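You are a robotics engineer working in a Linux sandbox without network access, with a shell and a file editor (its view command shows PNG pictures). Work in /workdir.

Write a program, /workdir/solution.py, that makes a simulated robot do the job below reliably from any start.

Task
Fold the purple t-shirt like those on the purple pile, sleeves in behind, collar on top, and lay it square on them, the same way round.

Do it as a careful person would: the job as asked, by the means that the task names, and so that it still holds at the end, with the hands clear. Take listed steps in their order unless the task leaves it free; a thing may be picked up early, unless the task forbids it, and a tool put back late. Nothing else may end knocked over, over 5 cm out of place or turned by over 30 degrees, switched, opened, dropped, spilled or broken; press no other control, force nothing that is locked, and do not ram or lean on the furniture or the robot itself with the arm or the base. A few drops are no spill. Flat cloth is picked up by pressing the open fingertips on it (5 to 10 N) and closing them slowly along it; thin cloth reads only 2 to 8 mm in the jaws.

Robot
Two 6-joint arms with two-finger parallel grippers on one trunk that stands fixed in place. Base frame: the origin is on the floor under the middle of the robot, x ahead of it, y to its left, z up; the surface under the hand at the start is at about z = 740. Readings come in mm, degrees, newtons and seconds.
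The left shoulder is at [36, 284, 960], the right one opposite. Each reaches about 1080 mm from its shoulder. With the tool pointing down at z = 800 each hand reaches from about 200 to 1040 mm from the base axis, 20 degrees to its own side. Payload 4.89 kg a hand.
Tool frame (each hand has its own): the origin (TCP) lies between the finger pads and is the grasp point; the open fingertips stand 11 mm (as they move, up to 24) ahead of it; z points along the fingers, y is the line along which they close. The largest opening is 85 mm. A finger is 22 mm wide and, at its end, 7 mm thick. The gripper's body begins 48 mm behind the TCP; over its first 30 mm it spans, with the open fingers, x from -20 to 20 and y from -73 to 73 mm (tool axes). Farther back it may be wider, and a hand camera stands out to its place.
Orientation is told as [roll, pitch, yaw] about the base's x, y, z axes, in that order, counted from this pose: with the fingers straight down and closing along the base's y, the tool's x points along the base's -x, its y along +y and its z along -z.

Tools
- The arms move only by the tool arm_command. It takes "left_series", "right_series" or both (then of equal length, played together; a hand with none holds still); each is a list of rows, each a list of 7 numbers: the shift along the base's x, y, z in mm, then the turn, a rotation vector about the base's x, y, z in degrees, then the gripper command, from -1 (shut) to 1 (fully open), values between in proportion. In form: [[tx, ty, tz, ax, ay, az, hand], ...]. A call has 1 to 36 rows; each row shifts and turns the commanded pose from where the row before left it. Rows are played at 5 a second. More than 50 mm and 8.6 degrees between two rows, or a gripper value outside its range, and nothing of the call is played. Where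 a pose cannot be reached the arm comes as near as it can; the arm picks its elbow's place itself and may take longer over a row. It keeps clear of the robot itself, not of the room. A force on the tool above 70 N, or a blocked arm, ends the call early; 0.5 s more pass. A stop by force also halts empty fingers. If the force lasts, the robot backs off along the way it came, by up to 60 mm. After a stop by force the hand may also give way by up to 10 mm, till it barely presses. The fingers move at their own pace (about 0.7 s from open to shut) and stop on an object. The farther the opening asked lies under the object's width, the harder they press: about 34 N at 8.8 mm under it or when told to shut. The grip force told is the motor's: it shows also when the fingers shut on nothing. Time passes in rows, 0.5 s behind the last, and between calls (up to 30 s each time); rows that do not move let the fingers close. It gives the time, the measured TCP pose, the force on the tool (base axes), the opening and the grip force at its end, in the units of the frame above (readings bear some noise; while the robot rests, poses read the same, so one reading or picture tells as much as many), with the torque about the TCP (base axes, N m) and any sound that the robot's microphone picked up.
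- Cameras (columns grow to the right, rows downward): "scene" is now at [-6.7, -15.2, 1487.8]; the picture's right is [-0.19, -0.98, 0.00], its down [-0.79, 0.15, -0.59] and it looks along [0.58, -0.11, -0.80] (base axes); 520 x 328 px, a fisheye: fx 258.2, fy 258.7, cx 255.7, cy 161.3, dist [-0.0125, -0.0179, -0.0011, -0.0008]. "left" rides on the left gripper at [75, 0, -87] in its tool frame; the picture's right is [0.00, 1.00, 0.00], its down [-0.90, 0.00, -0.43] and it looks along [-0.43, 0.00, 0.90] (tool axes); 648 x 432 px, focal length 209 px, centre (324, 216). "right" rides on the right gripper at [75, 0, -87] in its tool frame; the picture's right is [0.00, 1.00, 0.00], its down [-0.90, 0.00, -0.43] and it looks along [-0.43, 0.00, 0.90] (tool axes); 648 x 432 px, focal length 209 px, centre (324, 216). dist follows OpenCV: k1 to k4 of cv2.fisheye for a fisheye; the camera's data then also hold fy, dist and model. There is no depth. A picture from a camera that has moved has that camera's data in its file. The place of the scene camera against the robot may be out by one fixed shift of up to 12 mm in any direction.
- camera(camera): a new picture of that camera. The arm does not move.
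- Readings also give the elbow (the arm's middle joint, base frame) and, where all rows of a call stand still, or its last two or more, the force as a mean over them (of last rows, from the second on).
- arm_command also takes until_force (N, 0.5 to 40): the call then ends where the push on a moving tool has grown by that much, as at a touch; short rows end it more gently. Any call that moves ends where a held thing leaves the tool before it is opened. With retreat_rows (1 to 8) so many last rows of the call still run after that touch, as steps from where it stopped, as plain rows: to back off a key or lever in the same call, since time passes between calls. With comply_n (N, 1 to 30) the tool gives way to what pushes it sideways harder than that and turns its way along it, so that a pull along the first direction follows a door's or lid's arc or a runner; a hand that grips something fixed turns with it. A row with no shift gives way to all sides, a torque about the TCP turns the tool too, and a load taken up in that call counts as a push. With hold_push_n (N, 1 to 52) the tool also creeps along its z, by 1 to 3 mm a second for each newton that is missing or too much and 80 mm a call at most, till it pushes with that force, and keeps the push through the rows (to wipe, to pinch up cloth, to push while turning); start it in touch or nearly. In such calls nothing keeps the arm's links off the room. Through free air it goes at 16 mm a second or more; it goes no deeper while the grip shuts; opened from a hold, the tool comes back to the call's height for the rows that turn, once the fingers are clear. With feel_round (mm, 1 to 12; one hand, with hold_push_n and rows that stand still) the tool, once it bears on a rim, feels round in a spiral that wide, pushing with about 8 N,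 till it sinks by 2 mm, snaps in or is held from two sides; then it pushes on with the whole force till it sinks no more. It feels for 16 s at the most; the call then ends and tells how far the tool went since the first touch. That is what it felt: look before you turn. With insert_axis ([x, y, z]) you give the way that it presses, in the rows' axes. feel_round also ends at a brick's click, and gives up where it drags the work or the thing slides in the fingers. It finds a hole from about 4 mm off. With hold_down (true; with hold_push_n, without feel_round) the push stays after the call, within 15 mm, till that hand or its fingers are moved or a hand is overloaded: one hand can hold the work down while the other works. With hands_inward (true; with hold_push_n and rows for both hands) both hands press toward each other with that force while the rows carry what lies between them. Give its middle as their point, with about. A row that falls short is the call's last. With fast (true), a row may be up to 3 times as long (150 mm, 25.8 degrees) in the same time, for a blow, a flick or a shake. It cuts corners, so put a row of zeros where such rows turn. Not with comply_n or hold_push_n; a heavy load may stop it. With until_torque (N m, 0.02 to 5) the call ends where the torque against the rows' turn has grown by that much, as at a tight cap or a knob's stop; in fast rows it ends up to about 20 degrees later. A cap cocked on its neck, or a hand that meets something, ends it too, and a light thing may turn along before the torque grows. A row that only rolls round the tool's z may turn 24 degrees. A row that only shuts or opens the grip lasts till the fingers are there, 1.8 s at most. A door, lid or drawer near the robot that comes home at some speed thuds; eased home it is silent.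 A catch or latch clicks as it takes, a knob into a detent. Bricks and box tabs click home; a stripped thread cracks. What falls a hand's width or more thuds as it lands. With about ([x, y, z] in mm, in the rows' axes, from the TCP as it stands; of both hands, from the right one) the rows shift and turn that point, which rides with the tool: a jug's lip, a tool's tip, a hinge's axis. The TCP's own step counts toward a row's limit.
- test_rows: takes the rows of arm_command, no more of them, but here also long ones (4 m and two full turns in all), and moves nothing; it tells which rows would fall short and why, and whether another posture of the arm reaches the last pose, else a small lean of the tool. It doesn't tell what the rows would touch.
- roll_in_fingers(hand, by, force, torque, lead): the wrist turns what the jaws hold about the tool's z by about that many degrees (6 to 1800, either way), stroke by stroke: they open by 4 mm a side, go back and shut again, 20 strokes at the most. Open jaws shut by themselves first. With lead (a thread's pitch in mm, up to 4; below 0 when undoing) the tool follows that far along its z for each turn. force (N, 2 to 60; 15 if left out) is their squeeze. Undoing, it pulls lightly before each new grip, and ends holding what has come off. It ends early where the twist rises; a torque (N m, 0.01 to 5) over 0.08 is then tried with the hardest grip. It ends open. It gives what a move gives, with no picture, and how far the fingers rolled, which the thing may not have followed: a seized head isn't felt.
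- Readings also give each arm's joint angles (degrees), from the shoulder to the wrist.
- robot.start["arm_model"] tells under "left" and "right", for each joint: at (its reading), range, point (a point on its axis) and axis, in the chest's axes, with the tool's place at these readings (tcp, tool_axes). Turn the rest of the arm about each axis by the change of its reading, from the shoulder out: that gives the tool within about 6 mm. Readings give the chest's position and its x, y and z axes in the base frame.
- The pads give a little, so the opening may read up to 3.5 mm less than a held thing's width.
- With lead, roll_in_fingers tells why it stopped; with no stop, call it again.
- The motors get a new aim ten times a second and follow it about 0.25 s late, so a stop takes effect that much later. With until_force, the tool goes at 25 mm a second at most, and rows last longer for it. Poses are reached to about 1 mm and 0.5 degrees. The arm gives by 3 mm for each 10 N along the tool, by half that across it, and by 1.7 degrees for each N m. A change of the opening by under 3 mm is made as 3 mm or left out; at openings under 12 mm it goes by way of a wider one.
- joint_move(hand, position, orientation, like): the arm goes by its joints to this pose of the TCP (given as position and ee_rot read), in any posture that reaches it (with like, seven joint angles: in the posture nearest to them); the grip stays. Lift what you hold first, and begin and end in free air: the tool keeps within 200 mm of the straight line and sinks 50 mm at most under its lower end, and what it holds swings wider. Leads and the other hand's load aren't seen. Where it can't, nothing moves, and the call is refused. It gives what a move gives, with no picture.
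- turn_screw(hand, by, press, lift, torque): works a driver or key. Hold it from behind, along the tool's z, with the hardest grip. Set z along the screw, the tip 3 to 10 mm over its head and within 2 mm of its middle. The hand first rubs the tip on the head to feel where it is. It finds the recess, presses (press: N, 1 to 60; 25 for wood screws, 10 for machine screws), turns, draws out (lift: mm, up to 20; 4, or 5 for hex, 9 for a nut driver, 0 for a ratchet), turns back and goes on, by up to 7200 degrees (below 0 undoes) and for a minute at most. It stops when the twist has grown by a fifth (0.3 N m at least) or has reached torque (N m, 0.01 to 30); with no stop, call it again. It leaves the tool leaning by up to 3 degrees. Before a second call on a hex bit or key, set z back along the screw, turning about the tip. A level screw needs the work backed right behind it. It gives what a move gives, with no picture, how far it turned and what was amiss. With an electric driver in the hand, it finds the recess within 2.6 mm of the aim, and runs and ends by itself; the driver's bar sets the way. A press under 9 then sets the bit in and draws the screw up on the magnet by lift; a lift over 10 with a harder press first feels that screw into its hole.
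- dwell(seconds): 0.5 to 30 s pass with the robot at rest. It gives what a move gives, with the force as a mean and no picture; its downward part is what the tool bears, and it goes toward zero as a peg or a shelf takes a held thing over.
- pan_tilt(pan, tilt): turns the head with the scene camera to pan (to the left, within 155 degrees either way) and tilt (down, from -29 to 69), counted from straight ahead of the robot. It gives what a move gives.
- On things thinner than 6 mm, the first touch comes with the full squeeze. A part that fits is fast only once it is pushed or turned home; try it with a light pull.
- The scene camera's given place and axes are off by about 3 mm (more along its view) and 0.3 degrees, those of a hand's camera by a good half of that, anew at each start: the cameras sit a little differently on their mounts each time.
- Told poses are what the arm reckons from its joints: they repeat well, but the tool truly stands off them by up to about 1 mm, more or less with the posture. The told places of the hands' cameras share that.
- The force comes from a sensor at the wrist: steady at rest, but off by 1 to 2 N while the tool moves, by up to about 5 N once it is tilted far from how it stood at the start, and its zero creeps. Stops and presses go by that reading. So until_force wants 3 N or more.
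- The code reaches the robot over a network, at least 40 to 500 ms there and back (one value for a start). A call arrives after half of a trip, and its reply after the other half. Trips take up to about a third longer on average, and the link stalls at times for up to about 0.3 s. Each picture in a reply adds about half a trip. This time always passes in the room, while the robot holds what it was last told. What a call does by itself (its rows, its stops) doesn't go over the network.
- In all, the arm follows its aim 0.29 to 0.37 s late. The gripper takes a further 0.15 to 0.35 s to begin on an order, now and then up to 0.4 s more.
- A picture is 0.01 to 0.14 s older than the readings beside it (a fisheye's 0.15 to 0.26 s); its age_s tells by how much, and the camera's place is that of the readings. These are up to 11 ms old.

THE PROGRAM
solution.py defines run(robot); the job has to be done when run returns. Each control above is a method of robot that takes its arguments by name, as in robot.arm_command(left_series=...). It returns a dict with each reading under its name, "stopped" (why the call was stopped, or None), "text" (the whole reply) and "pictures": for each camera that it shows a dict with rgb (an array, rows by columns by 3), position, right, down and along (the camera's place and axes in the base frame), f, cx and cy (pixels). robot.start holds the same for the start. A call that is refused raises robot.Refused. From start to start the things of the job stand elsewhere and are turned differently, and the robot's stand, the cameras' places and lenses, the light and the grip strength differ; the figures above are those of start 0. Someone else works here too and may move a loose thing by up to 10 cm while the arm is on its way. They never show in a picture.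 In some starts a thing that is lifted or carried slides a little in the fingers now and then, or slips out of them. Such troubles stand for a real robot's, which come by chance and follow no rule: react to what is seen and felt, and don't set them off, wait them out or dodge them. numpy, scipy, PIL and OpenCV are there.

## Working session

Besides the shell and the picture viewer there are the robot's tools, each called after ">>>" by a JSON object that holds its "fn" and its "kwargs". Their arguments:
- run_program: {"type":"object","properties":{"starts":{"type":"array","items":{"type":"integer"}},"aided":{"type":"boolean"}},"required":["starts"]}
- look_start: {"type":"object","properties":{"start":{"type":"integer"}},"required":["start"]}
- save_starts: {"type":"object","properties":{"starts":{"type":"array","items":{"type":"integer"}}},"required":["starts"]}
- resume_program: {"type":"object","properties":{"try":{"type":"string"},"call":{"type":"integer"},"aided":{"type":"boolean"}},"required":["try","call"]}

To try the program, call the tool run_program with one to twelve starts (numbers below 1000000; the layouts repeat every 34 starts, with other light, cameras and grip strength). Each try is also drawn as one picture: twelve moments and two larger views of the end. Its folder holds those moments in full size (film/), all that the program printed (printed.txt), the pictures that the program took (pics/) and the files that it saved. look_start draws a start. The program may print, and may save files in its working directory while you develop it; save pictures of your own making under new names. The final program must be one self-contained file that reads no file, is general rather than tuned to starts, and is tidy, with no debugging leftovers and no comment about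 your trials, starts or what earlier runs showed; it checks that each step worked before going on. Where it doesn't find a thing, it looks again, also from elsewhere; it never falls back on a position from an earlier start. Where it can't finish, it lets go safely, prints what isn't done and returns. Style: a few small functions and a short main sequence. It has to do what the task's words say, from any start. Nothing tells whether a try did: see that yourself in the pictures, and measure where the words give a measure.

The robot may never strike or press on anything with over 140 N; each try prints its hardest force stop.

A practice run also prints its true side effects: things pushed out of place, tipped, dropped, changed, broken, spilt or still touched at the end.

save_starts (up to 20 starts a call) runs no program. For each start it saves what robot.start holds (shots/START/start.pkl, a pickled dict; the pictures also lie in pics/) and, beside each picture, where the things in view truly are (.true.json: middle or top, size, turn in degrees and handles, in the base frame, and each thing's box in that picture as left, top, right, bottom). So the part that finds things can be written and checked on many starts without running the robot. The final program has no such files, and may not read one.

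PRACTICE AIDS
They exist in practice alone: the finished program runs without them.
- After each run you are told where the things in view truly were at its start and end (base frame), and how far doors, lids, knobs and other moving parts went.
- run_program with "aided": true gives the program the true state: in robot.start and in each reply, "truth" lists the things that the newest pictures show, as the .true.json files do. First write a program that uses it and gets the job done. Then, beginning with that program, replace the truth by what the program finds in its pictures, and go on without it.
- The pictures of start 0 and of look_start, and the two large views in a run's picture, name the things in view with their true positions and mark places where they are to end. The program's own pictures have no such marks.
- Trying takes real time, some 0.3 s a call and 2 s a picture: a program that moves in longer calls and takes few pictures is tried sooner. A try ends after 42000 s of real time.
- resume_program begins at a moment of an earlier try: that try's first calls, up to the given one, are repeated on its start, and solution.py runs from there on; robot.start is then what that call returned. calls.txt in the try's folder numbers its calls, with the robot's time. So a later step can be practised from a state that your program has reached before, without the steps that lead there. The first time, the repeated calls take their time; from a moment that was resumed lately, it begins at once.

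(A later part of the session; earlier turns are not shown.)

```bash
cd /workdir; ls; ls src dev keep mock; wc -l src/*; cat src/j_main.py; cat dev/mk.py; cat dev/tail.py
```

```text
dev
keep
mock
pics
runs
shots
solution.py
src
start0
dev:
cal.py
cal2.py
cal3.py
cyc.py
dry.py
e1.py
e2.py
e3.py
e4.py
e5.py
e6.py
ends.py
fin.py
fits.py
hm.py
ideal.py
layouts.pkl
layouts.py
ld.py
lg.sh
lib.py
looks.py
marks.py
mk.py
mont.py
old
onpile.py
op1v.py
op2.py
op3.py
op3v.py
op4.py
ov.py
ov2.py
ov3.py
piles.py
pinches.py
plans.py
replay.py
rows.py
seq.py
sidev.py
sol_008.py
sol_012.py
sol_013.py
sol_016.py
sol_017.py
sol_018.py
sol_021.py
sol_022.py
sol_023.py
sol_pre_tidy.py
speed.py
starts.py
sub.py
tail.py
top.py
zoom.py

keep:
src_pre_tidy

mock:
cloth.py
full.py
jit.py
par.py
t1.py
t2.py
t3.py
t4.py
world.py

src:
a_head.py
b_see.py
c_shirt.py
d_arms.py
e_plan.py
f_steps.py
g_spread.py
h_fold.py
i_pile.py
j_main.py
  100 src/a_head.py
  148 src/b_see.py
  166 src/c_shirt.py
  186 src/d_arms.py
  189 src/e_plan.py
  167 src/f_steps.py
  134 src/g_spread.py
  170 src/h_fold.py
  140 src/i_pile.py
   64 src/j_main.py
 1464 total


# ---------------------------------------------------------------- the job

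def persist(step, arms, *arguments):
    """Does a step, looking anew and pinching deeper if a pinch catches nothing."""
    for deeper in (0, 7):
        try:
            return step(arms, *arguments, deeper)
        except Missed:
            say("missed")
            release(arms)
    return step(arms, *arguments, 14)


def fetch(arms, bench):
    """Where the loose shirt lies; one that was badly laid on the pile is taken off it first."""
    centre = locate(arms, bench)
    if centre is not None:
        return centre
    if not bench.laden:
        raise GiveUp("the loose shirt was not found")
    return take_apart(arms, bench, bench.pile, PILE_HEIGHT)


def make_room(arms, bench, sight):
    """Slides the pile to its parking place, if it has one."""
    bench.laden = bench.laden and bench.pile.outside(sight.points).min() < 45
    if bench.park:
        push_pile(arms, bench, bench.park)


def fold_and_stack(arms, bench, side, grips):
    """Takes the flat shirt through all the folds and on to the pile; gives what is amiss with it there."""
    place = fold_first_side(arms, bench, side, grips)
    strip = persist(fold_second_side, arms, bench, place, side)
    packet = persist(fold_in_half, arms, bench, strip, side)
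    persist(lay_on_pile, arms, bench, packet)
    return faults_on_pile(arms, bench)


def do_job(arms, bench):
    """Spreads the shirt out until it can be folded, and begins again until it lies neatly on the pile."""
    centre, mishaps = None, 0
    while arms.reply["clock"] < PATIENCE:
        try:
            sight = look(arms, bench, fetch(arms, bench) if centre is None else centre)
            frame, centre = sight.fit(), None
            make_room(arms, bench, sight)
            say("LOOK", "area", sight.area, "support", round(sight.support(frame)), frame)
            line = mishaps < 2 and fold_line(bench, sight, frame, arms.leeway(), 10 * mishaps)
            if not line:
                centre, mishaps = spread_once(arms, bench, sight, frame, mishaps), 0
                continue
            faults, mishaps = fold_and_stack(arms, bench, *line), 0
            if not faults:
                return
            if arms.leeway() > 1:
                raise GiveUp("the shirt lies on the pile, but " + " and ".join(faults))
        except Trouble as trouble:
            say("TROUBLE", trouble)
            centre, mishaps = None, mishaps + 1 if bench.hangs or isinstance(trouble, Missed) else 1
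            let_go(arms, bench)
    raise GiveUp("the shirt could not be folded")
import sys,glob,os
def source(tail=None,only=None):
    s=''.join(open(f).read() for f in sorted(glob.glob('/workdir/src/*.py')) if not only or os.path.basename(f)[0] in only)
    return s+(open(tail).read() if tail else '')
def module(tail=None,only=None):
    import types,linecache
    m=types.ModuleType('sol'); src=source(tail,only); name='<sol %s %s>'%(tail,only); linecache.cache[name]=(len(src),None,src.splitlines(True),name); exec(compile(src,name,'exec'),m.__dict__); return m
if __name__=='__main__':
    open('/workdir/solution.py','w').write(source(sys.argv[1] if len(sys.argv)>1 else None))


import os, time
V = dict(cap=6300, rel3=24, shoulder=(448, 112), open_s=30, slack1=6, first_tol=18, crease2=0.13, width=(198, 212), flap2=48, open_p=28, push_p=6, skew4=25, inset=18, turn4=0, pat=14, end4=((0.05,0.2,1),(-0.01,0.08,1),(0.02,0,1)), tilt2=30, strip_tol=30, neck_line=104, sleeve_a=366,
         open3=(44, 48), in3=10, deep3=6, skew3=30, over=12, dip3=4, tilt3=25, packet_tol=22, open4=64, dip4=6, land4=-8, tilt4=8, rel4=40, hem_line=114, top=43, redo=0)
T0 = [None]
def late(limit): return T0[0] is not None and time.time() - T0[0] > limit
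OUT = [None]
def say(*a):
    if OUT[0]: print('==', *a, file=OUT[0], flush=True)
class Log:
    def __init__(s,r):
        s.r=r; s.start=r.start; s.Refused=r.Refused; s.t0=time.time(); s.n=0; s.last=None; s.note(r.start,'start')
    def note(s,o,tag):
        T=[t for t in o.get('truth') or [] if t['name']=='purple t-shirt']; P=[t for t in o.get('truth') or [] if t['name'].startswith('folded')]
        f=lambda v:' '.join('%.0f'%x for x in v); p=lambda *a:print(*a,file=OUT[0],flush=True)
        if 'clock' not in o: p('#%d %s'%(s.n,tag)); return o
        p('#%d %s t=%.1f real=%.0f'%(s.n,tag,o['clock'],time.time()-s.t0),*['%s(%s|%s|F %s|o %.1f)'%(h[0],f(o[h+'_position']),f(o[h+'_ee_rot']),f(o[h+'_contact_force']),o[h+'_opening']) for h in HANDS],(o['stopped'] or '')[:120])
        for line in o.get('text','').split('\n'):
            if 'short' in line or 'could not' in line or 'sound' in line: p('     !',line[:200])
        if T:
            t=' '.join(['     T',' | '.join(f(c) for c in T[0].get('own_corners',[])),'N',f(T[0].get('neck',[])),str({k:v for k,v in T[0].items() if k not in('name','own_corners','neck','box')})])
            if t!=s.last: p(t)
            s.last=t
        if P and tag.startswith(('start','camera s')): p('     P',[(q['centre'],q['yaw']+90) for q in P])
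        return o
    def __getattr__(s,k):
        def call(**kw):
            s.n+=1
            return s.note(getattr(s.r,k)(**kw),k[:6]+' '+(kw.get('camera') or ''))
        return call
run_plain = run
def peek(arms):
    if OUT[0]: arms.picture('scene'); say('peek')
def extra(arms,bench,faults):
    return not late(V['redo'])
STEEP=dict(end4=((0.05,0.2,1),(-0.01,0.08,1),(0.02,0,1)),land4=-8)
TRIALS=[]
def trial(arms,bench,sight,packet,hem):
    if not TRIALS or late(V['cap']+300) or pile_strain(packet)>TOO_AWKWARD: return False
    old=dict(V); t=TRIALS.pop(0); V.update(t); say('TRIAL',t)
    try: move_packet(arms,bench,packet,upper_corners(sight,packet),V['open4'],packet,0)
    finally: V.update(old)
    return True
def variants(sid):
    n=int(sid.split('start')[-1]) if 'start' in sid else 0
    A,B,C=dict(STEEP,tilt4=0),dict(STEEP,tilt4=-12),dict(STEEP,tilt4=8,skew4=25)
    TRIALS[:]=[[A,B],[B,C],[C,A]][n%3]
    V.update(STEEP,tilt4=0,redo=5200)
def run(robot):
    OUT[0] = open('log.txt', 'w'); np.set_printoptions(suppress=True, precision=1, linewidth=200, legacy='1.25'); T0[0] = time.time()
    variants(os.getcwd()); say(V)
    run_plain(Log(robot))
```

```bash
cd /workdir; cat src/a_head.py src/b_see.py
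```

```text
"""Spreads out the crumpled t-shirt, folds it like those on the pile and lays it square on them.

The shirt is hung up and laid out until it lies flat and face up. Then both sides are folded on to its back, it is
folded in half, and it is taken to the pile. Each result is looked at; after a bad one the shirt is spread out anew.
Lengths are in mm and angles in degrees, in the robot's base frame; a spot is a point of the table's plane.
"""
import itertools
from collections import namedtuple

import cv2
import numpy as np
from scipy import ndimage
from scipy.optimize import least_squares
from scipy.spatial import cKDTree
from scipy.spatial.transform import Rotation

HANDS = ("left", "right")
TABLE_Z = 740.0
PILE_HEIGHT = 41.0
PILE_SIZE = (244.0, 215.0)      # length and width of the pile over all
FOLDED_SIZE = (215.0, 200.0)    # of its top shirt without the collar, as a camera sees it
FOLDED_PRINT = (-62.0, 20.0)    # where the print lies on that shirt
PACKET_SIZE = (230.0, 207.0)    # of the shirt when it has just been folded
PATIENCE = 1400.0               # seconds after which no new attempt is begun


class Trouble(Exception):
    """A step has failed; the shirt has to be put down and looked at again."""


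class Missed(Trouble):
    """A pinch has caught nothing, and the shirt lies as it did."""


class GiveUp(Exception):
    """The job cannot be finished."""


# ---------------------------------------------------------------- plane geometry

def unit(v):
    return np.asarray(v, float) / (np.linalg.norm(v, axis=-1, keepdims=True) + 1e-9)


def distance(a, b):
    return np.linalg.norm(np.subtract(a, b), axis=-1)


def along(degrees):
    return np.array([np.cos(np.radians(degrees)), np.sin(np.radians(degrees))])


def bearing(v):
    return np.degrees(np.arctan2(v[1], v[0]))


def across(v):
    """The vector turned a quarter to the left."""
    return np.asarray(v)[..., ::-1] * (-1, 1)


def wrap(degrees, period=360.0):
    return (degrees + period / 2) % period - period / 2


class Box(namedtuple("Box", "centre heading length width", defaults=(0, 0))):
    """A rectangle in the plane, or just a frame. Its own coordinates run along the heading and to the left of it."""

    def axes(self):
        return np.array([along(self.heading), along(self.heading + 90)])

    def place(self, own):
        return self.centre + np.asarray(own, float) @ self.axes()

    def own(self, points):
        return (np.asarray(points, float)[..., :2] - self.centre) @ self.axes().T

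    def moved(self, own):
        return self._replace(centre=self.place(own))

    def outside(self, points):
        """Signed distance of points from the outline, negative within."""
        over = np.abs(self.own(points)) - (self.length / 2, self.width / 2)
        return np.linalg.norm(np.maximum(over, 0), axis=-1) + np.minimum(over.max(-1), 0)

    def corners(self):
        return self.place(np.array([[1, 1], [1, -1], [-1, -1], [-1, 1]]) * (self.length / 2, self.width / 2))


def box_round(points):
    """The smallest rectangle round the points, headed along its longer side."""
    centre, (a, b), angle = cv2.minAreaRect(np.asarray(points, np.float32))
    return Box(np.array(centre), angle + (0 if a >= b else 90), max(a, b), min(a, b))


def snug(box, outline):
    """The rectangle near the box whose sides follow the outline best, whatever sticks out here and there."""
    numbers = least_squares(lambda p: Box(p[:2], *p[2:]).outside(outline), [*box.centre, *box[1:]],
                            loss="cauchy", f_scale=5).x
    return Box(numbers[:2], *numbers[2:])


# ---------------------------------------------------------------- pictures

def project(picture, points):
    """Pixels of base-frame points; those out of view land far outside the picture."""
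    axes = np.array([picture["right"], picture["down"], picture["along"]], np.float32)
    x, y, z = np.moveaxis((points - np.asarray(picture["position"], np.float32)) @ axes.T, -1, 0)
    if picture.get("model") == "fisheye":
        radius = np.hypot(x, y) + 1e-6
        angle = np.arctan2(radius, z)
        scale = angle * np.polyval([*picture["dist"][::-1], 1.0], angle ** 2) / radius
        scale = np.where(angle < 1.0, scale, 1e4)
    else:
        scale = np.where(z > 1, 1 / np.maximum(z, 1), 1e4)
    u = picture["cx"] + picture["f"] * x * scale
    v = picture["cy"] + picture.get("fy", picture["f"]) * y * scale
    return np.stack([u - 0.5, v - 0.5], -1).astype(np.float32)


def sample(picture, points):
    """The picture's colours at a sheet of base-frame points; what is out of view is black."""
    pixels = project(picture, points.astype(np.float32))
    return cv2.remap(np.ascontiguousarray(picture["rgb"]), pixels, None, cv2.INTER_LINEAR)


def colours(rgb):
    """Redness, yellowness and brightness as logarithms; the first two hardly change with the light."""
    red, green, blue = np.moveaxis(np.log(rgb.astype(np.float32) + 6), -1, 0)
    return red - green, green - blue, green


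def is_purple(rgb):
    redness, yellowness, _ = colours(rgb)
    return (yellowness < -0.13) & (redness > 0.03) & (rgb[..., 2] > 22)


def is_pale(rgb, cloth, most_yellow=0.2):
    """Where the picture is nearly white, judged against the cloth in the same light."""
    redness, yellowness, brightness = colours(rgb)
    usual = np.median(brightness[cloth])
    return ((redness < np.median(redness[cloth]) - 0.15) & (yellowness < most_yellow)
            & (brightness > min(usual + 0.4, (usual + np.log(261)) / 2)))


def morph(mask, operation, radius):
    size = 2 * max(1, round(radius)) + 1
    disc = cv2.getStructuringElement(cv2.MORPH_ELLIPSE, (size, size))
    return cv2.morphologyEx(mask.astype(np.uint8), operation, disc) > 0


def blobs(mask, least):
    """The connected parts of a mask that have at least so many pixels, the largest first."""
    count, labels, stats, _ = cv2.connectedComponentsWithStats(mask.astype(np.uint8))
    order = sorted(range(1, count), key=lambda i: -stats[i, cv2.CC_STAT_AREA])
    return [labels == i for i in order if stats[i, cv2.CC_STAT_AREA] >= least]


class Grid:
    """A level patch of the base frame as an image: columns run along x, rows along y."""

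    def __init__(self, centre, half_size, step):
        self.step = step
        self.origin = np.asarray(centre, float) - half_size
        ticks = np.arange(0, 2 * half_size, step, dtype=np.float32)
        self.points = np.stack(np.meshgrid(ticks, ticks), -1) + self.origin.astype(np.float32)

    def level(self, z):
        return np.dstack([self.points, np.full(self.points.shape[:2], z, np.float32)])

    def view(self, picture, z):
        """The picture as it falls on the patch at that level."""
        return sample(picture, self.level(z))

    def outline(self, mask):
        contours, _ = cv2.findContours(mask.astype(np.uint8), cv2.RETR_EXTERNAL, cv2.CHAIN_APPROX_NONE)
        return max(contours, key=len)[:, 0] * self.step + self.origin

    def area(self, mask):
        return mask.sum() * self.step ** 2


def cloth_masks(rgb, step):
    """All the purple cloth in a top view, and the pale print on it."""
    purple = morph(is_purple(rgb), cv2.MORPH_OPEN, 1)
    if not purple.any():
        return purple, purple
    pale = morph(is_pale(rgb, purple) & ~purple & morph(purple, cv2.MORPH_CLOSE, 36 / step), cv2.MORPH_OPEN, 1)
    return morph(purple | pale, cv2.MORPH_CLOSE, 1), pale


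def crease_mask(rgb, plain):
    """Where the plain cloth in a top view is clearly lighter or darker than close by."""
    brightness = np.log(rgb.astype(np.float32).mean(-1) + 6)
    inner = morph(plain, cv2.MORPH_ERODE, 3).astype(np.float32)
    fine, coarse = (cv2.GaussianBlur(brightness * inner, (0, 0), blur) / (cv2.GaussianBlur(inner, (0, 0), blur) + 1e-6)
                    for blur in (1.2, 4))
    return (np.abs(fine - coarse) > 0.035) & (inner > 0)


def table_mask(grid, picture):
    """The shirts in a picture, and all that adjoins them and has the colour of the wood beside them."""
    rgb = cv2.GaussianBlur(grid.view(picture, TABLE_Z), (0, 0), 0.8)
    cloth = morph(is_purple(rgb), cv2.MORPH_OPEN, 3) & (distance(grid.points, 0) < 1200)
    beside = morph(cloth, cv2.MORPH_DILATE, 12) & ~morph(cloth, cv2.MORPH_DILATE, 4) & (rgb[..., 0] > 30)
    if beside.sum() < 200:
        return np.zeros_like(cloth)
    redness, yellowness, _ = colours(rgb)
    red, yellow = np.median(redness[beside]), np.median(yellowness[beside])
    wood = morph((np.abs(redness - red) < 0.09) & (np.abs(yellowness - yellow) < 0.3 * yellow), cv2.MORPH_OPEN, 4)
    return sum((part for part in blobs(wood, 300) if (part & beside).any()), cloth)


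def find_table(pictures):
    """The rectangle of the table's top, or None."""
    grid = Grid((900, 100), 1300, 6.0)
    parts = blobs(morph(np.any([table_mask(grid, picture) for picture in pictures], 0), cv2.MORPH_CLOSE, 4), 3000)
    if not parts:
        return None
    rough = box_round(grid.outline(morph(parts[0], cv2.MORPH_OPEN, 8)))
    ends = []
    for own in rough.own(grid.points[parts[0]]).T:
        counts, edges = np.histogram(own, np.arange(own.min(), own.max() + 12, 12))
        full = np.flatnonzero(counts > 0.45 * np.percentile(counts, 70))
        ends.append((edges[full[0]], edges[full[-1] + 1]))
    return Box(rough.place(np.mean(ends, 1)), rough.heading, *np.ptp(ends, axis=1))


def find_pile(picture, near, radius):
    """The top shirt of the pile, headed towards its collar: a purple rectangle with the print at one end; or None."""
    grid = Grid(near, radius + 200, 3.0 if radius < 300 else 5.0)
    cloth, pale = cloth_masks(grid.view(picture, TABLE_Z + PILE_HEIGHT), grid.step)
    found = []
    for mark in blobs(morph(pale, cv2.MORPH_CLOSE, 20 / grid.step), 2500 / grid.step ** 2):
        middle = grid.points[mark & pale].mean(0)
        close = distance(grid.points, middle) < 260
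        for heading in range(0, 360, 5):
            box = Box(middle, heading, *FOLDED_SIZE).moved(np.negative(FOLDED_PRINT))
            gaps = box.outside(grid.points[close])
            score = cloth[close][gaps < 0].mean() - cloth[close][(gaps > 10) & (gaps < 40)].mean()
            if score > 0.6 and distance(box.centre, near) < radius:
                found.append((score, box, mark))
    if not found:
        return None
    _, box, mark = max(found, key=lambda entry: entry[0])
    outline = grid.outline(max(blobs(cloth, 1), key=lambda part: (part & mark).sum()))
    box = snug(box, outline[np.abs(box.outside(outline)) < 45])
    return box if np.abs(np.subtract(box[2:], FOLDED_SIZE)).max() < 50 else None
```

```bash
cd /workdir; cat src/c_shirt.py src/d_arms.py
```

```text
# ---------------------------------------------------------------- the shirt's shape

# The flat shirt, from the middle of its hem: along towards the collar, and to the side.
HEM_CORNER, ARMPIT, CUFF, SLEEVE_TIP, SLEEVE_TOP = (0, 166), (272, 167), (263, 208), (356, 260), (403, 197)
SHOULDER, NECK_SIDE, COLLAR_TIP, NAPE = (439, 135), (463, 72), (474, 54), (460, 0)
HALF_PATTERN = np.array([(0, 0), HEM_CORNER, ARMPIT, CUFF, SLEEVE_TIP, SLEEVE_TOP, SHOULDER, NECK_SIDE, COLLAR_TIP,
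                         NAPE], float)
# The print is a crescent: a disc less a cut-out, each given by its middle and its radius.
MOON, MOON_RADIUS, CUT, CUT_RADIUS = np.array([300.0, 0.0]), 56.0, np.array([300.0, -26.0]), 45.0
SPACING = 6.0

# A pinch: where, along which line, how far open, and by how many degrees the outer finger is held lower.
Grip = namedtuple("Grip", "spot inward opening dip", defaults=(40.0, 0.0))


def scoop(point, inward, opening, dip=0.0):
    """A pinch with one finger just off the edge, which takes all the layers there."""
    return Grip(point + (opening / 2 - 4) * inward, inward, opening, dip)


def bite(opening):
    """How far from the edge the jaws hold the cloth after such a pinch."""
    return 0.75 * opening - 9


def resample(polygon):
    """Evenly spaced points round a polygon, anticlockwise, and the outward normals there."""
    if cv2.contourArea(np.float32(polygon), True) < 0:
        polygon = polygon[::-1]
    closed = np.vstack([polygon, polygon[:1]])
    walked = np.append(0, np.cumsum(distance(closed[1:], closed[:-1])))
    points = np.stack([np.interp(np.arange(0, walked[-1], SPACING), walked, c) for c in closed.T], -1)
    return points, across(unit(np.roll(points, 2, 0) - np.roll(points, -2, 0)))


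PATTERN, PATTERN_NORMALS = resample(np.vstack([HALF_PATTERN, HALF_PATTERN[-2:0:-1] * (1, -1)]))


def stretch(start, end, side=1):
    """The part of the pattern's edge within a rectangle of its own coordinates."""
    corners = np.multiply([start, end], (1, side))
    return ((PATTERN >= corners.min(0)) & (PATTERN <= corners.max(0))).all(1)


WHOLE, NECK = stretch((-5, -300), (500, 300)), stretch((430, -130), (500, 130))


def chest_frame(grid, pale):
    """Where the flat shirt would lie, judged by its print alone; None if too little of that shows."""
    parts = blobs(pale, 2000 / grid.step ** 2)
    if not parts:
        return None
    edge = resample(grid.outline(parts[0]))[0]

    def frame_at(x, y, heading):
        return Box(np.array([x, y]), heading).moved(-MOON)

    def errors(numbers):
        own = frame_at(*numbers).own(edge)
        return np.maximum(distance(own, MOON) - MOON_RADIUS, CUT_RADIUS - distance(own, CUT)) + 1

    guesses = ([*(edge.mean(0) - 20 * along(heading + 90)), heading] for heading in range(0, 360, 45))
    best = min((least_squares(errors, guess, loss="cauchy", f_scale=3, max_nfev=25) for guess in guesses),
               key=lambda result: result.cost)
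    return frame_at(*best.x) if SPACING * np.sum(np.abs(best.fun) < 4) > 200 else None


class Sight:
    """The shirt as seen from above."""

    def __init__(self, grid, mask, pale, creased):
        self.points, self.creased = grid.points[mask], creased[mask]
        self.area, self.centre = grid.area(mask), self.points.mean(0)
        self.chest = chest_frame(grid, pale & mask)
        self.outline, self.normals = resample(ndimage.gaussian_filter1d(grid.outline(mask), 1.5, axis=0, mode="wrap"))
        self.tree = cKDTree(np.hstack([self.outline, 18 * self.normals]))

    def matches(self, frame):
        """For each point of the pattern laid at the frame: how well the outline follows it, and which point does."""
        gap, nearest = self.tree.query(np.hstack([frame.place(PATTERN), 18 * PATTERN_NORMALS @ frame.axes()]))
        return np.exp(-(gap / 11) ** 2), nearest

    def settle(self, frame, part=WHOLE, stiffness=0.5):
        """Nudges that part of the pattern on to the outline that it nearly follows; stiffness holds back its turn."""
        pivot = PATTERN[part].mean(0)
        for softness in (0.12, 0.12, 0.25, 0.25, 0.5, 0.5, 1, 1):
            quality, nearest = self.matches(frame)
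            placed, normals = frame.place(PATTERN), self.normals[nearest]
            levers = np.column_stack([normals, (across(placed - frame.place(pivot)) * normals).sum(1) / 300])
            weighted = levers.T * part * quality ** softness
            errors = ((self.outline[nearest] - placed) * normals).sum(1)
            change = np.linalg.solve(weighted @ levers + np.diag([0.5, 0.5, stiffness]), weighted @ errors)
            frame = Box(frame.place(pivot) + change[:2], frame.heading + np.degrees(change[2] / 300)).moved(-pivot)
        return frame

    def support(self, frame):
        """The length of outline that the pattern explains, less a share for the cloth that lies outside it."""
        quality, _ = self.matches(frame)
        polygon, probes = np.float32(PATTERN[::2]), frame.own(self.points[::97]).tolist()
        stray = np.mean([cv2.pointPolygonTest(polygon, probe, True) < -12 for probe in probes])
        return SPACING * quality.sum() - stray * self.area / 50

    def vote(self, heading):
        """How many points of the outline agree on one frame of that heading for the pattern, and that frame."""
        axes = Box(0, heading).axes()
        seen, known = np.nonzero(self.normals @ (PATTERN_NORMALS @ axes).T > 0.96)
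        offsets = self.outline[seen] - PATTERN[known] @ axes - self.centre
        votes, *edges = np.histogram2d(*offsets.T, bins=100, range=[(-600, 600)] * 2)
        votes = cv2.GaussianBlur(votes, (0, 0), 0.7)
        row, column = np.unravel_index(votes.argmax(), votes.shape)
        return votes.max(), Box(self.centre + (edges[0][row] + 6, edges[1][column] + 6), heading)

    def fit(self):
        """Where the flat pattern lies, judged by the print and by as much of the outline as shows."""
        if self.chest:
            guesses = [Box(self.chest.place(MOON), self.chest.heading + turn).moved(-MOON) for turn in (0, -7, 7)]
        else:
            guesses = [frame for _, frame in sorted(map(self.vote, range(0, 360, 5)), key=lambda vote: -vote[0])[:24]]
        return max(map(self.settle, guesses), key=self.support)

    def follows(self, frame, part):
        """The share of that part of the pattern's edge that shows in the outline."""
        return np.mean(self.matches(frame)[0][part] > 0.25)

    def creases(self, box):
        """The share of the cloth within the box that shows creases or edges."""
        return np.append(self.creased[box.outside(self.points) < 0], True).mean()

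    def nearest(self, point):
        return self.outline[distance(self.outline, point).argmin()]

    def grip(self, point, opening=40.0):
        """The pinch across the edge at a point of the outline."""
        return scoop(point, unit(self.points[distance(self.points, point) < 45].mean(0) - point), opening)

    def edge(self, frame, direction, offset):
        """How far the cloth reaches from the frame's origin in one of its directions, that far to the left of it."""
        own = Box(frame.centre, frame.heading + direction).own(self.points)
        return own[np.abs(own[:, 1] - offset) < 6, 0].max(initial=-1000)

    def box(self, heading, length, width):
        """The rectangle of a folded shirt that should have about this heading and size."""
        return snug(Box(self.centre, heading, length, width), self.outline)


def sight_of(pictures, bench, centre, height, on_pile=False, below_middle=22):
    """Joins hand-camera pictures, down to so many rows below their middle, into one view of the shirt, or None."""
    grid = Grid(centre, 560, 2.5)
    nearest = np.full(grid.points.shape[:2], np.inf)
    cloth, pale, creased = np.zeros((3,) + nearest.shape, bool)
    for picture in pictures:
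        column, row = np.moveaxis(project(picture, grid.level(TABLE_Z + height)), -1, 0)
        clear = (np.abs(column - picture["cx"]) < picture["cx"] - 2) & (row > 1) & (row < picture["cy"] + below_middle)
        eye = np.asarray(picture["position"])
        over_pile = eye[:2] + (grid.points - eye[:2]) * (1 - PILE_HEIGHT / (eye[2] - TABLE_Z))
        clear &= on_pile | (np.minimum(bench.pile.outside(over_pile), bench.pile.outside(grid.points)) > 28)
        from_eye = np.where(clear, distance(grid.points, eye[:2]), np.inf)
        better, nearest = from_eye < nearest, np.minimum(nearest, from_eye)
        rgb = grid.view(picture, TABLE_Z + height)
        its_cloth, its_print = cloth_masks(rgb, grid.step)
        its_creases = crease_mask(rgb, is_purple(rgb) & its_cloth & ~its_print)
        cloth[better], pale[better], creased[better] = its_cloth[better], its_print[better], its_creases[better]
    parts = blobs(cloth & (bench.table.outside(grid.points) < 25), 8000 / grid.step ** 2)
    return Sight(grid, ndimage.binary_fill_holes(parts[0]), pale, creased) if parts else None


# ---------------------------------------------------------------- the arms

SIDE = {"left": 1, "right": -1}
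BASE = {hand: np.array([60.0, 420.0 * side]) for hand, side in SIDE.items()}
SHOULDER_Z, UPPER_ARM, FOREARM, WRIST_OFFSET, WRIST_LINK = 960.0, 425.0, 392.0, 134.0, 100.0
HAND_LENGTH, FINGERTIP, WIDE_OPEN = 264.0, 22.0, 85.0
ARM_SPAN = (170.0, 803.0)                   # from the shoulder to the forearm's end
UPRIGHT_REACH, FULL_REACH = 895.0, 1035.0   # along the table, with the hand upright and leaning outward


class Pose(namedtuple("Pose", "point yaw lean opening")):
    """Where the fingertips are, the hand's turn, the way it leans (degrees along x and y), the jaws' opening."""

    def rotation(self):
        return (Rotation.from_rotvec([self.lean[1], -self.lean[0], 0], degrees=True)
                * Rotation.from_euler("z", self.yaw, degrees=True))

    def pointing(self):
        angle = np.radians(np.linalg.norm(self.lean))
        return np.append(unit(self.lean) * np.sin(angle), -np.cos(angle))

    def tcp(self):
        return self.point - FINGERTIP * self.pointing()

    def blend(self, other, part):
        return Pose(*(a + (b - a) * part for a, b in zip(self[:3], other[:3])), other.opening)

    def shifted(self, x=0.0, y=0.0, z=0.0):
        return self._replace(point=self.point + (x, y, z))


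def arm_heading(hand, point):
    """The direction of the upright plane in which the arm lies when its wrist is over the point."""
    offset = point[:2] - BASE[hand]
    return bearing(offset) + SIDE[hand] * np.degrees(np.arcsin(WRIST_OFFSET / max(np.linalg.norm(offset), 140)))


def arm_span(hand, pose):
    """How far the forearm's end has to be from the shoulder for this pose."""
    pointing = pose.pointing()
    wrist = pose.point - HAND_LENGTH * pointing
    outward = along(arm_heading(hand, wrist))
    wrist = wrist - WRIST_LINK * unit(np.cross(pointing, np.append(across(outward), 0)))
    return np.hypot(max((wrist[:2] - BASE[hand]) @ outward, 0), wrist[2] - SHOULDER_Z)


def reaching(hand, spot, height, yaw, opening=0.0, lean=(0, 0), outward=None):
    """The pose at that height over the table, leaning otherwise than asked only where the arm's length needs it."""
    point = np.append(spot, TABLE_Z + height)
    heading = arm_heading(hand, point)
    asked = Pose(point, heading + np.clip(yaw - heading, -160, 160), np.asarray(lean, float), opening)
    most = np.interp(height, [0, 150], [40, 70]) * np.sign(arm_span(hand, asked) - ARM_SPAN[0])
    utmost = asked._replace(lean=most * along(heading if outward is None else outward))
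    poses = (asked.blend(utmost, part) for part in np.linspace(0, 1, 36))
    return next((pose for pose in poses if ARM_SPAN[0] <= arm_span(hand, pose) <= ARM_SPAN[1]), utmost)


def pinching(hand, grip, others, turn):
    """Both fingertips on the table, the camera away from the other hand, the wrist free for the turn to come."""
    heading, reach = arm_heading(hand, grip.spot), distance(grip.spot, BASE[hand])
    liked, freedom = heading, np.interp(reach, [UPRIGHT_REACH, FULL_REACH], [60, 10])
    if reach < UPRIGHT_REACH:
        crowd = sum(400 * unit(other - grip.spot) / distance(other, grip.spot) for other in others)
        away = np.clip(wrap(bearing(along(heading) + crowd) - heading), -60, 60)
        liked, freedom = heading + (away if abs(turn) < 30 else np.clip(-turn / 2, -70, 70)), 90
    yaw = liked + np.clip(wrap(bearing(grip.inward) + 90 - liked, 180), -freedom, freedom)
    outward = yaw if abs(yaw - heading) < 61 else heading
    pose = reaching(hand, grip.spot, 0, yaw, grip.opening, grip.dip * grip.inward, outward)
    return pose.shifted(z=11 * np.sin(np.radians(np.linalg.norm(pose.lean))))


def swing(spots):
    """How far the line through both hands' spots is turned from lying square in front of the robot."""
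    return wrap(bearing(spots["left"] - spots["right"]) - 90)


def between(start, end, part):
    """The hands' poses part of the way along; two hands swing round each other instead of cutting the corner."""
    poses = {hand: start[hand].blend(end[hand], part) for hand in start}
    if len(poses) < 2:
        return poses
    first, now, last = ({hand: stop[hand].point[:2] for hand in HANDS} for stop in (start, poses, end))
    angle = np.interp(part, [0, 1], [swing(first), swing(last)])
    width = np.interp(part, [0, 1], [distance(*first.values()), distance(*last.values())])
    missing = width * along(angle + 90) - (now["left"] - now["right"])
    return {hand: pose.shifted(*SIDE[hand] * missing / 2) for hand, pose in poses.items()}


def row_to(start, end):
    """The row of arm_command that takes a hand from one pose to another."""
    turn = (end.rotation() * start.rotation().inv()).as_rotvec(degrees=True)
    return [*(end.tcp() - start.tcp()), *turn, 2 * end.opening / WIDE_OPEN - 1]


def rows_between(start, end, step):
    """The fewest rows that take the hands from start to end by at most step mm and 8 degrees a row."""
    for count in itertools.count(1):
        path = [between(start, end, i / count) for i in range(count + 1)]
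        rows = {hand: np.array([row_to(a[hand], b[hand]) for a, b in itertools.pairwise(path)]) for hand in start}
        every = np.vstack(list(rows.values()))
        yaw = max(abs(end[hand].yaw - start[hand].yaw) for hand in start) / count
        if distance(every[:, :3], 0).max() <= step and max(yaw, *distance(every[:, 3:6], 0)) <= 8:
            return rows


class Arms:
    """Moves the two hands and the head, and keeps track of where they are."""

    def __init__(self, robot):
        self.robot, self.pan, self.let_go_at = robot, 0.0, []
        self.pose = {hand: Pose(None, 0.0, None, WIDE_OPEN) for hand in HANDS}
        self.read(robot.start)

    def read(self, reply):
        """Takes the hands' poses from a reply; the openings stay those that were asked for."""
        self.reply = reply
        for hand, last in self.pose.items():
            rotation = Rotation.from_euler("xyz", reply[hand + "_ee_rot"], degrees=True)
            pointing = rotation.apply([0, 0, -1])
            lean = unit(pointing[:2]) * np.degrees(np.arccos(min(1.0, -pointing[2])))
            upright = Rotation.from_rotvec([lean[1], -lean[0], 0], degrees=True).inv() * rotation
            point = reply[hand + "_position"] + FINGERTIP * pointing
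            heading = arm_heading(hand, point)
            yaw = heading + wrap(upright.as_rotvec(degrees=True)[2] - heading)
            self.pose[hand] = Pose(point, yaw, lean, last.opening)

    def play(self, series, **options):
        """Sends rows for the hands named; tells whether all of them were played."""
        for first in range(0, max(map(len, series.values())), 36):
            part = {hand: np.array(rows[first:first + 36], float).tolist() for hand, rows in series.items()}
            try:
                self.read(self.robot.arm_command(**{hand + "_series": rows for hand, rows in part.items()}, **options))
            except self.robot.Refused:
                return False
            for hand, rows in part.items():
                self.pose[hand] = self.pose[hand]._replace(opening=(rows[-1][6] + 1) * WIDE_OPEN / 2)
            if self.reply["stopped"]:
                return False
        return True

    def move(self, *stops, step=48.0, **options):
        """Takes the hands through the stops, each a pose for one or both of them; tells whether they got there."""
        at = {hand: self.pose[hand] for hand in HANDS if any(hand in stop for stop in stops)}
        legs = []
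        for stop in stops:
            legs.append(rows_between(at, {**at, **stop}, step))
            at.update(stop)
        played = self.play({hand: np.vstack([leg[hand] for leg in legs]) for hand in at}, **options)
        return played and all(distance(self.pose[hand].point, pose.point) < 25 for hand, pose in at.items())

    def jaws(self, openings, **options):
        """Rows that stand still, one for each of a hand's openings."""
        rows = {hand: [[0] * 6 + [2 * mm / WIDE_OPEN - 1] for mm in series] for hand, series in openings.items()}
        return self.play(rows, **options)

    def to(self, spots, height, turn=0.0, lean=(0, 0)):
        """A stop with the hands over these spots at one height or one each, their jaws as they are."""
        return {hand: reaching(hand, spot, level, self.pose[hand].yaw + turn, self.pose[hand].opening, lean)
                for (hand, spot), level in zip(spots.items(), np.broadcast_to(height, len(spots)))}

    def spots(self, hands=HANDS):
        return {hand: self.pose[hand].point[:2] for hand in hands}

    def height(self, hand):
        return self.pose[hand].point[2] - TABLE_Z

    def holding(self, least=0.6):
        """The hands that are shut on at least so much."""
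        return [hand for hand in HANDS if self.pose[hand].opening == 0 and self.reply[hand + "_opening"] > least]

    def held_near(self, point):
        """Whether a hand last let go of the cloth about here."""
        return any(distance(point, spot) < 60 for spot in self.let_go_at)

    def leeway(self):
        """By how much the checks are eased, as the time for the job runs out."""
        return np.interp(self.reply["clock"], [0.75 * PATIENCE, PATIENCE], [1, 1.6])

    def turn_head(self, pan):
        self.pan = float(pan)
        self.robot.pan_tilt(pan=self.pan, tilt=47)

    def picture(self, camera):
        return self.robot.camera(camera=camera)["pictures"][camera]
```

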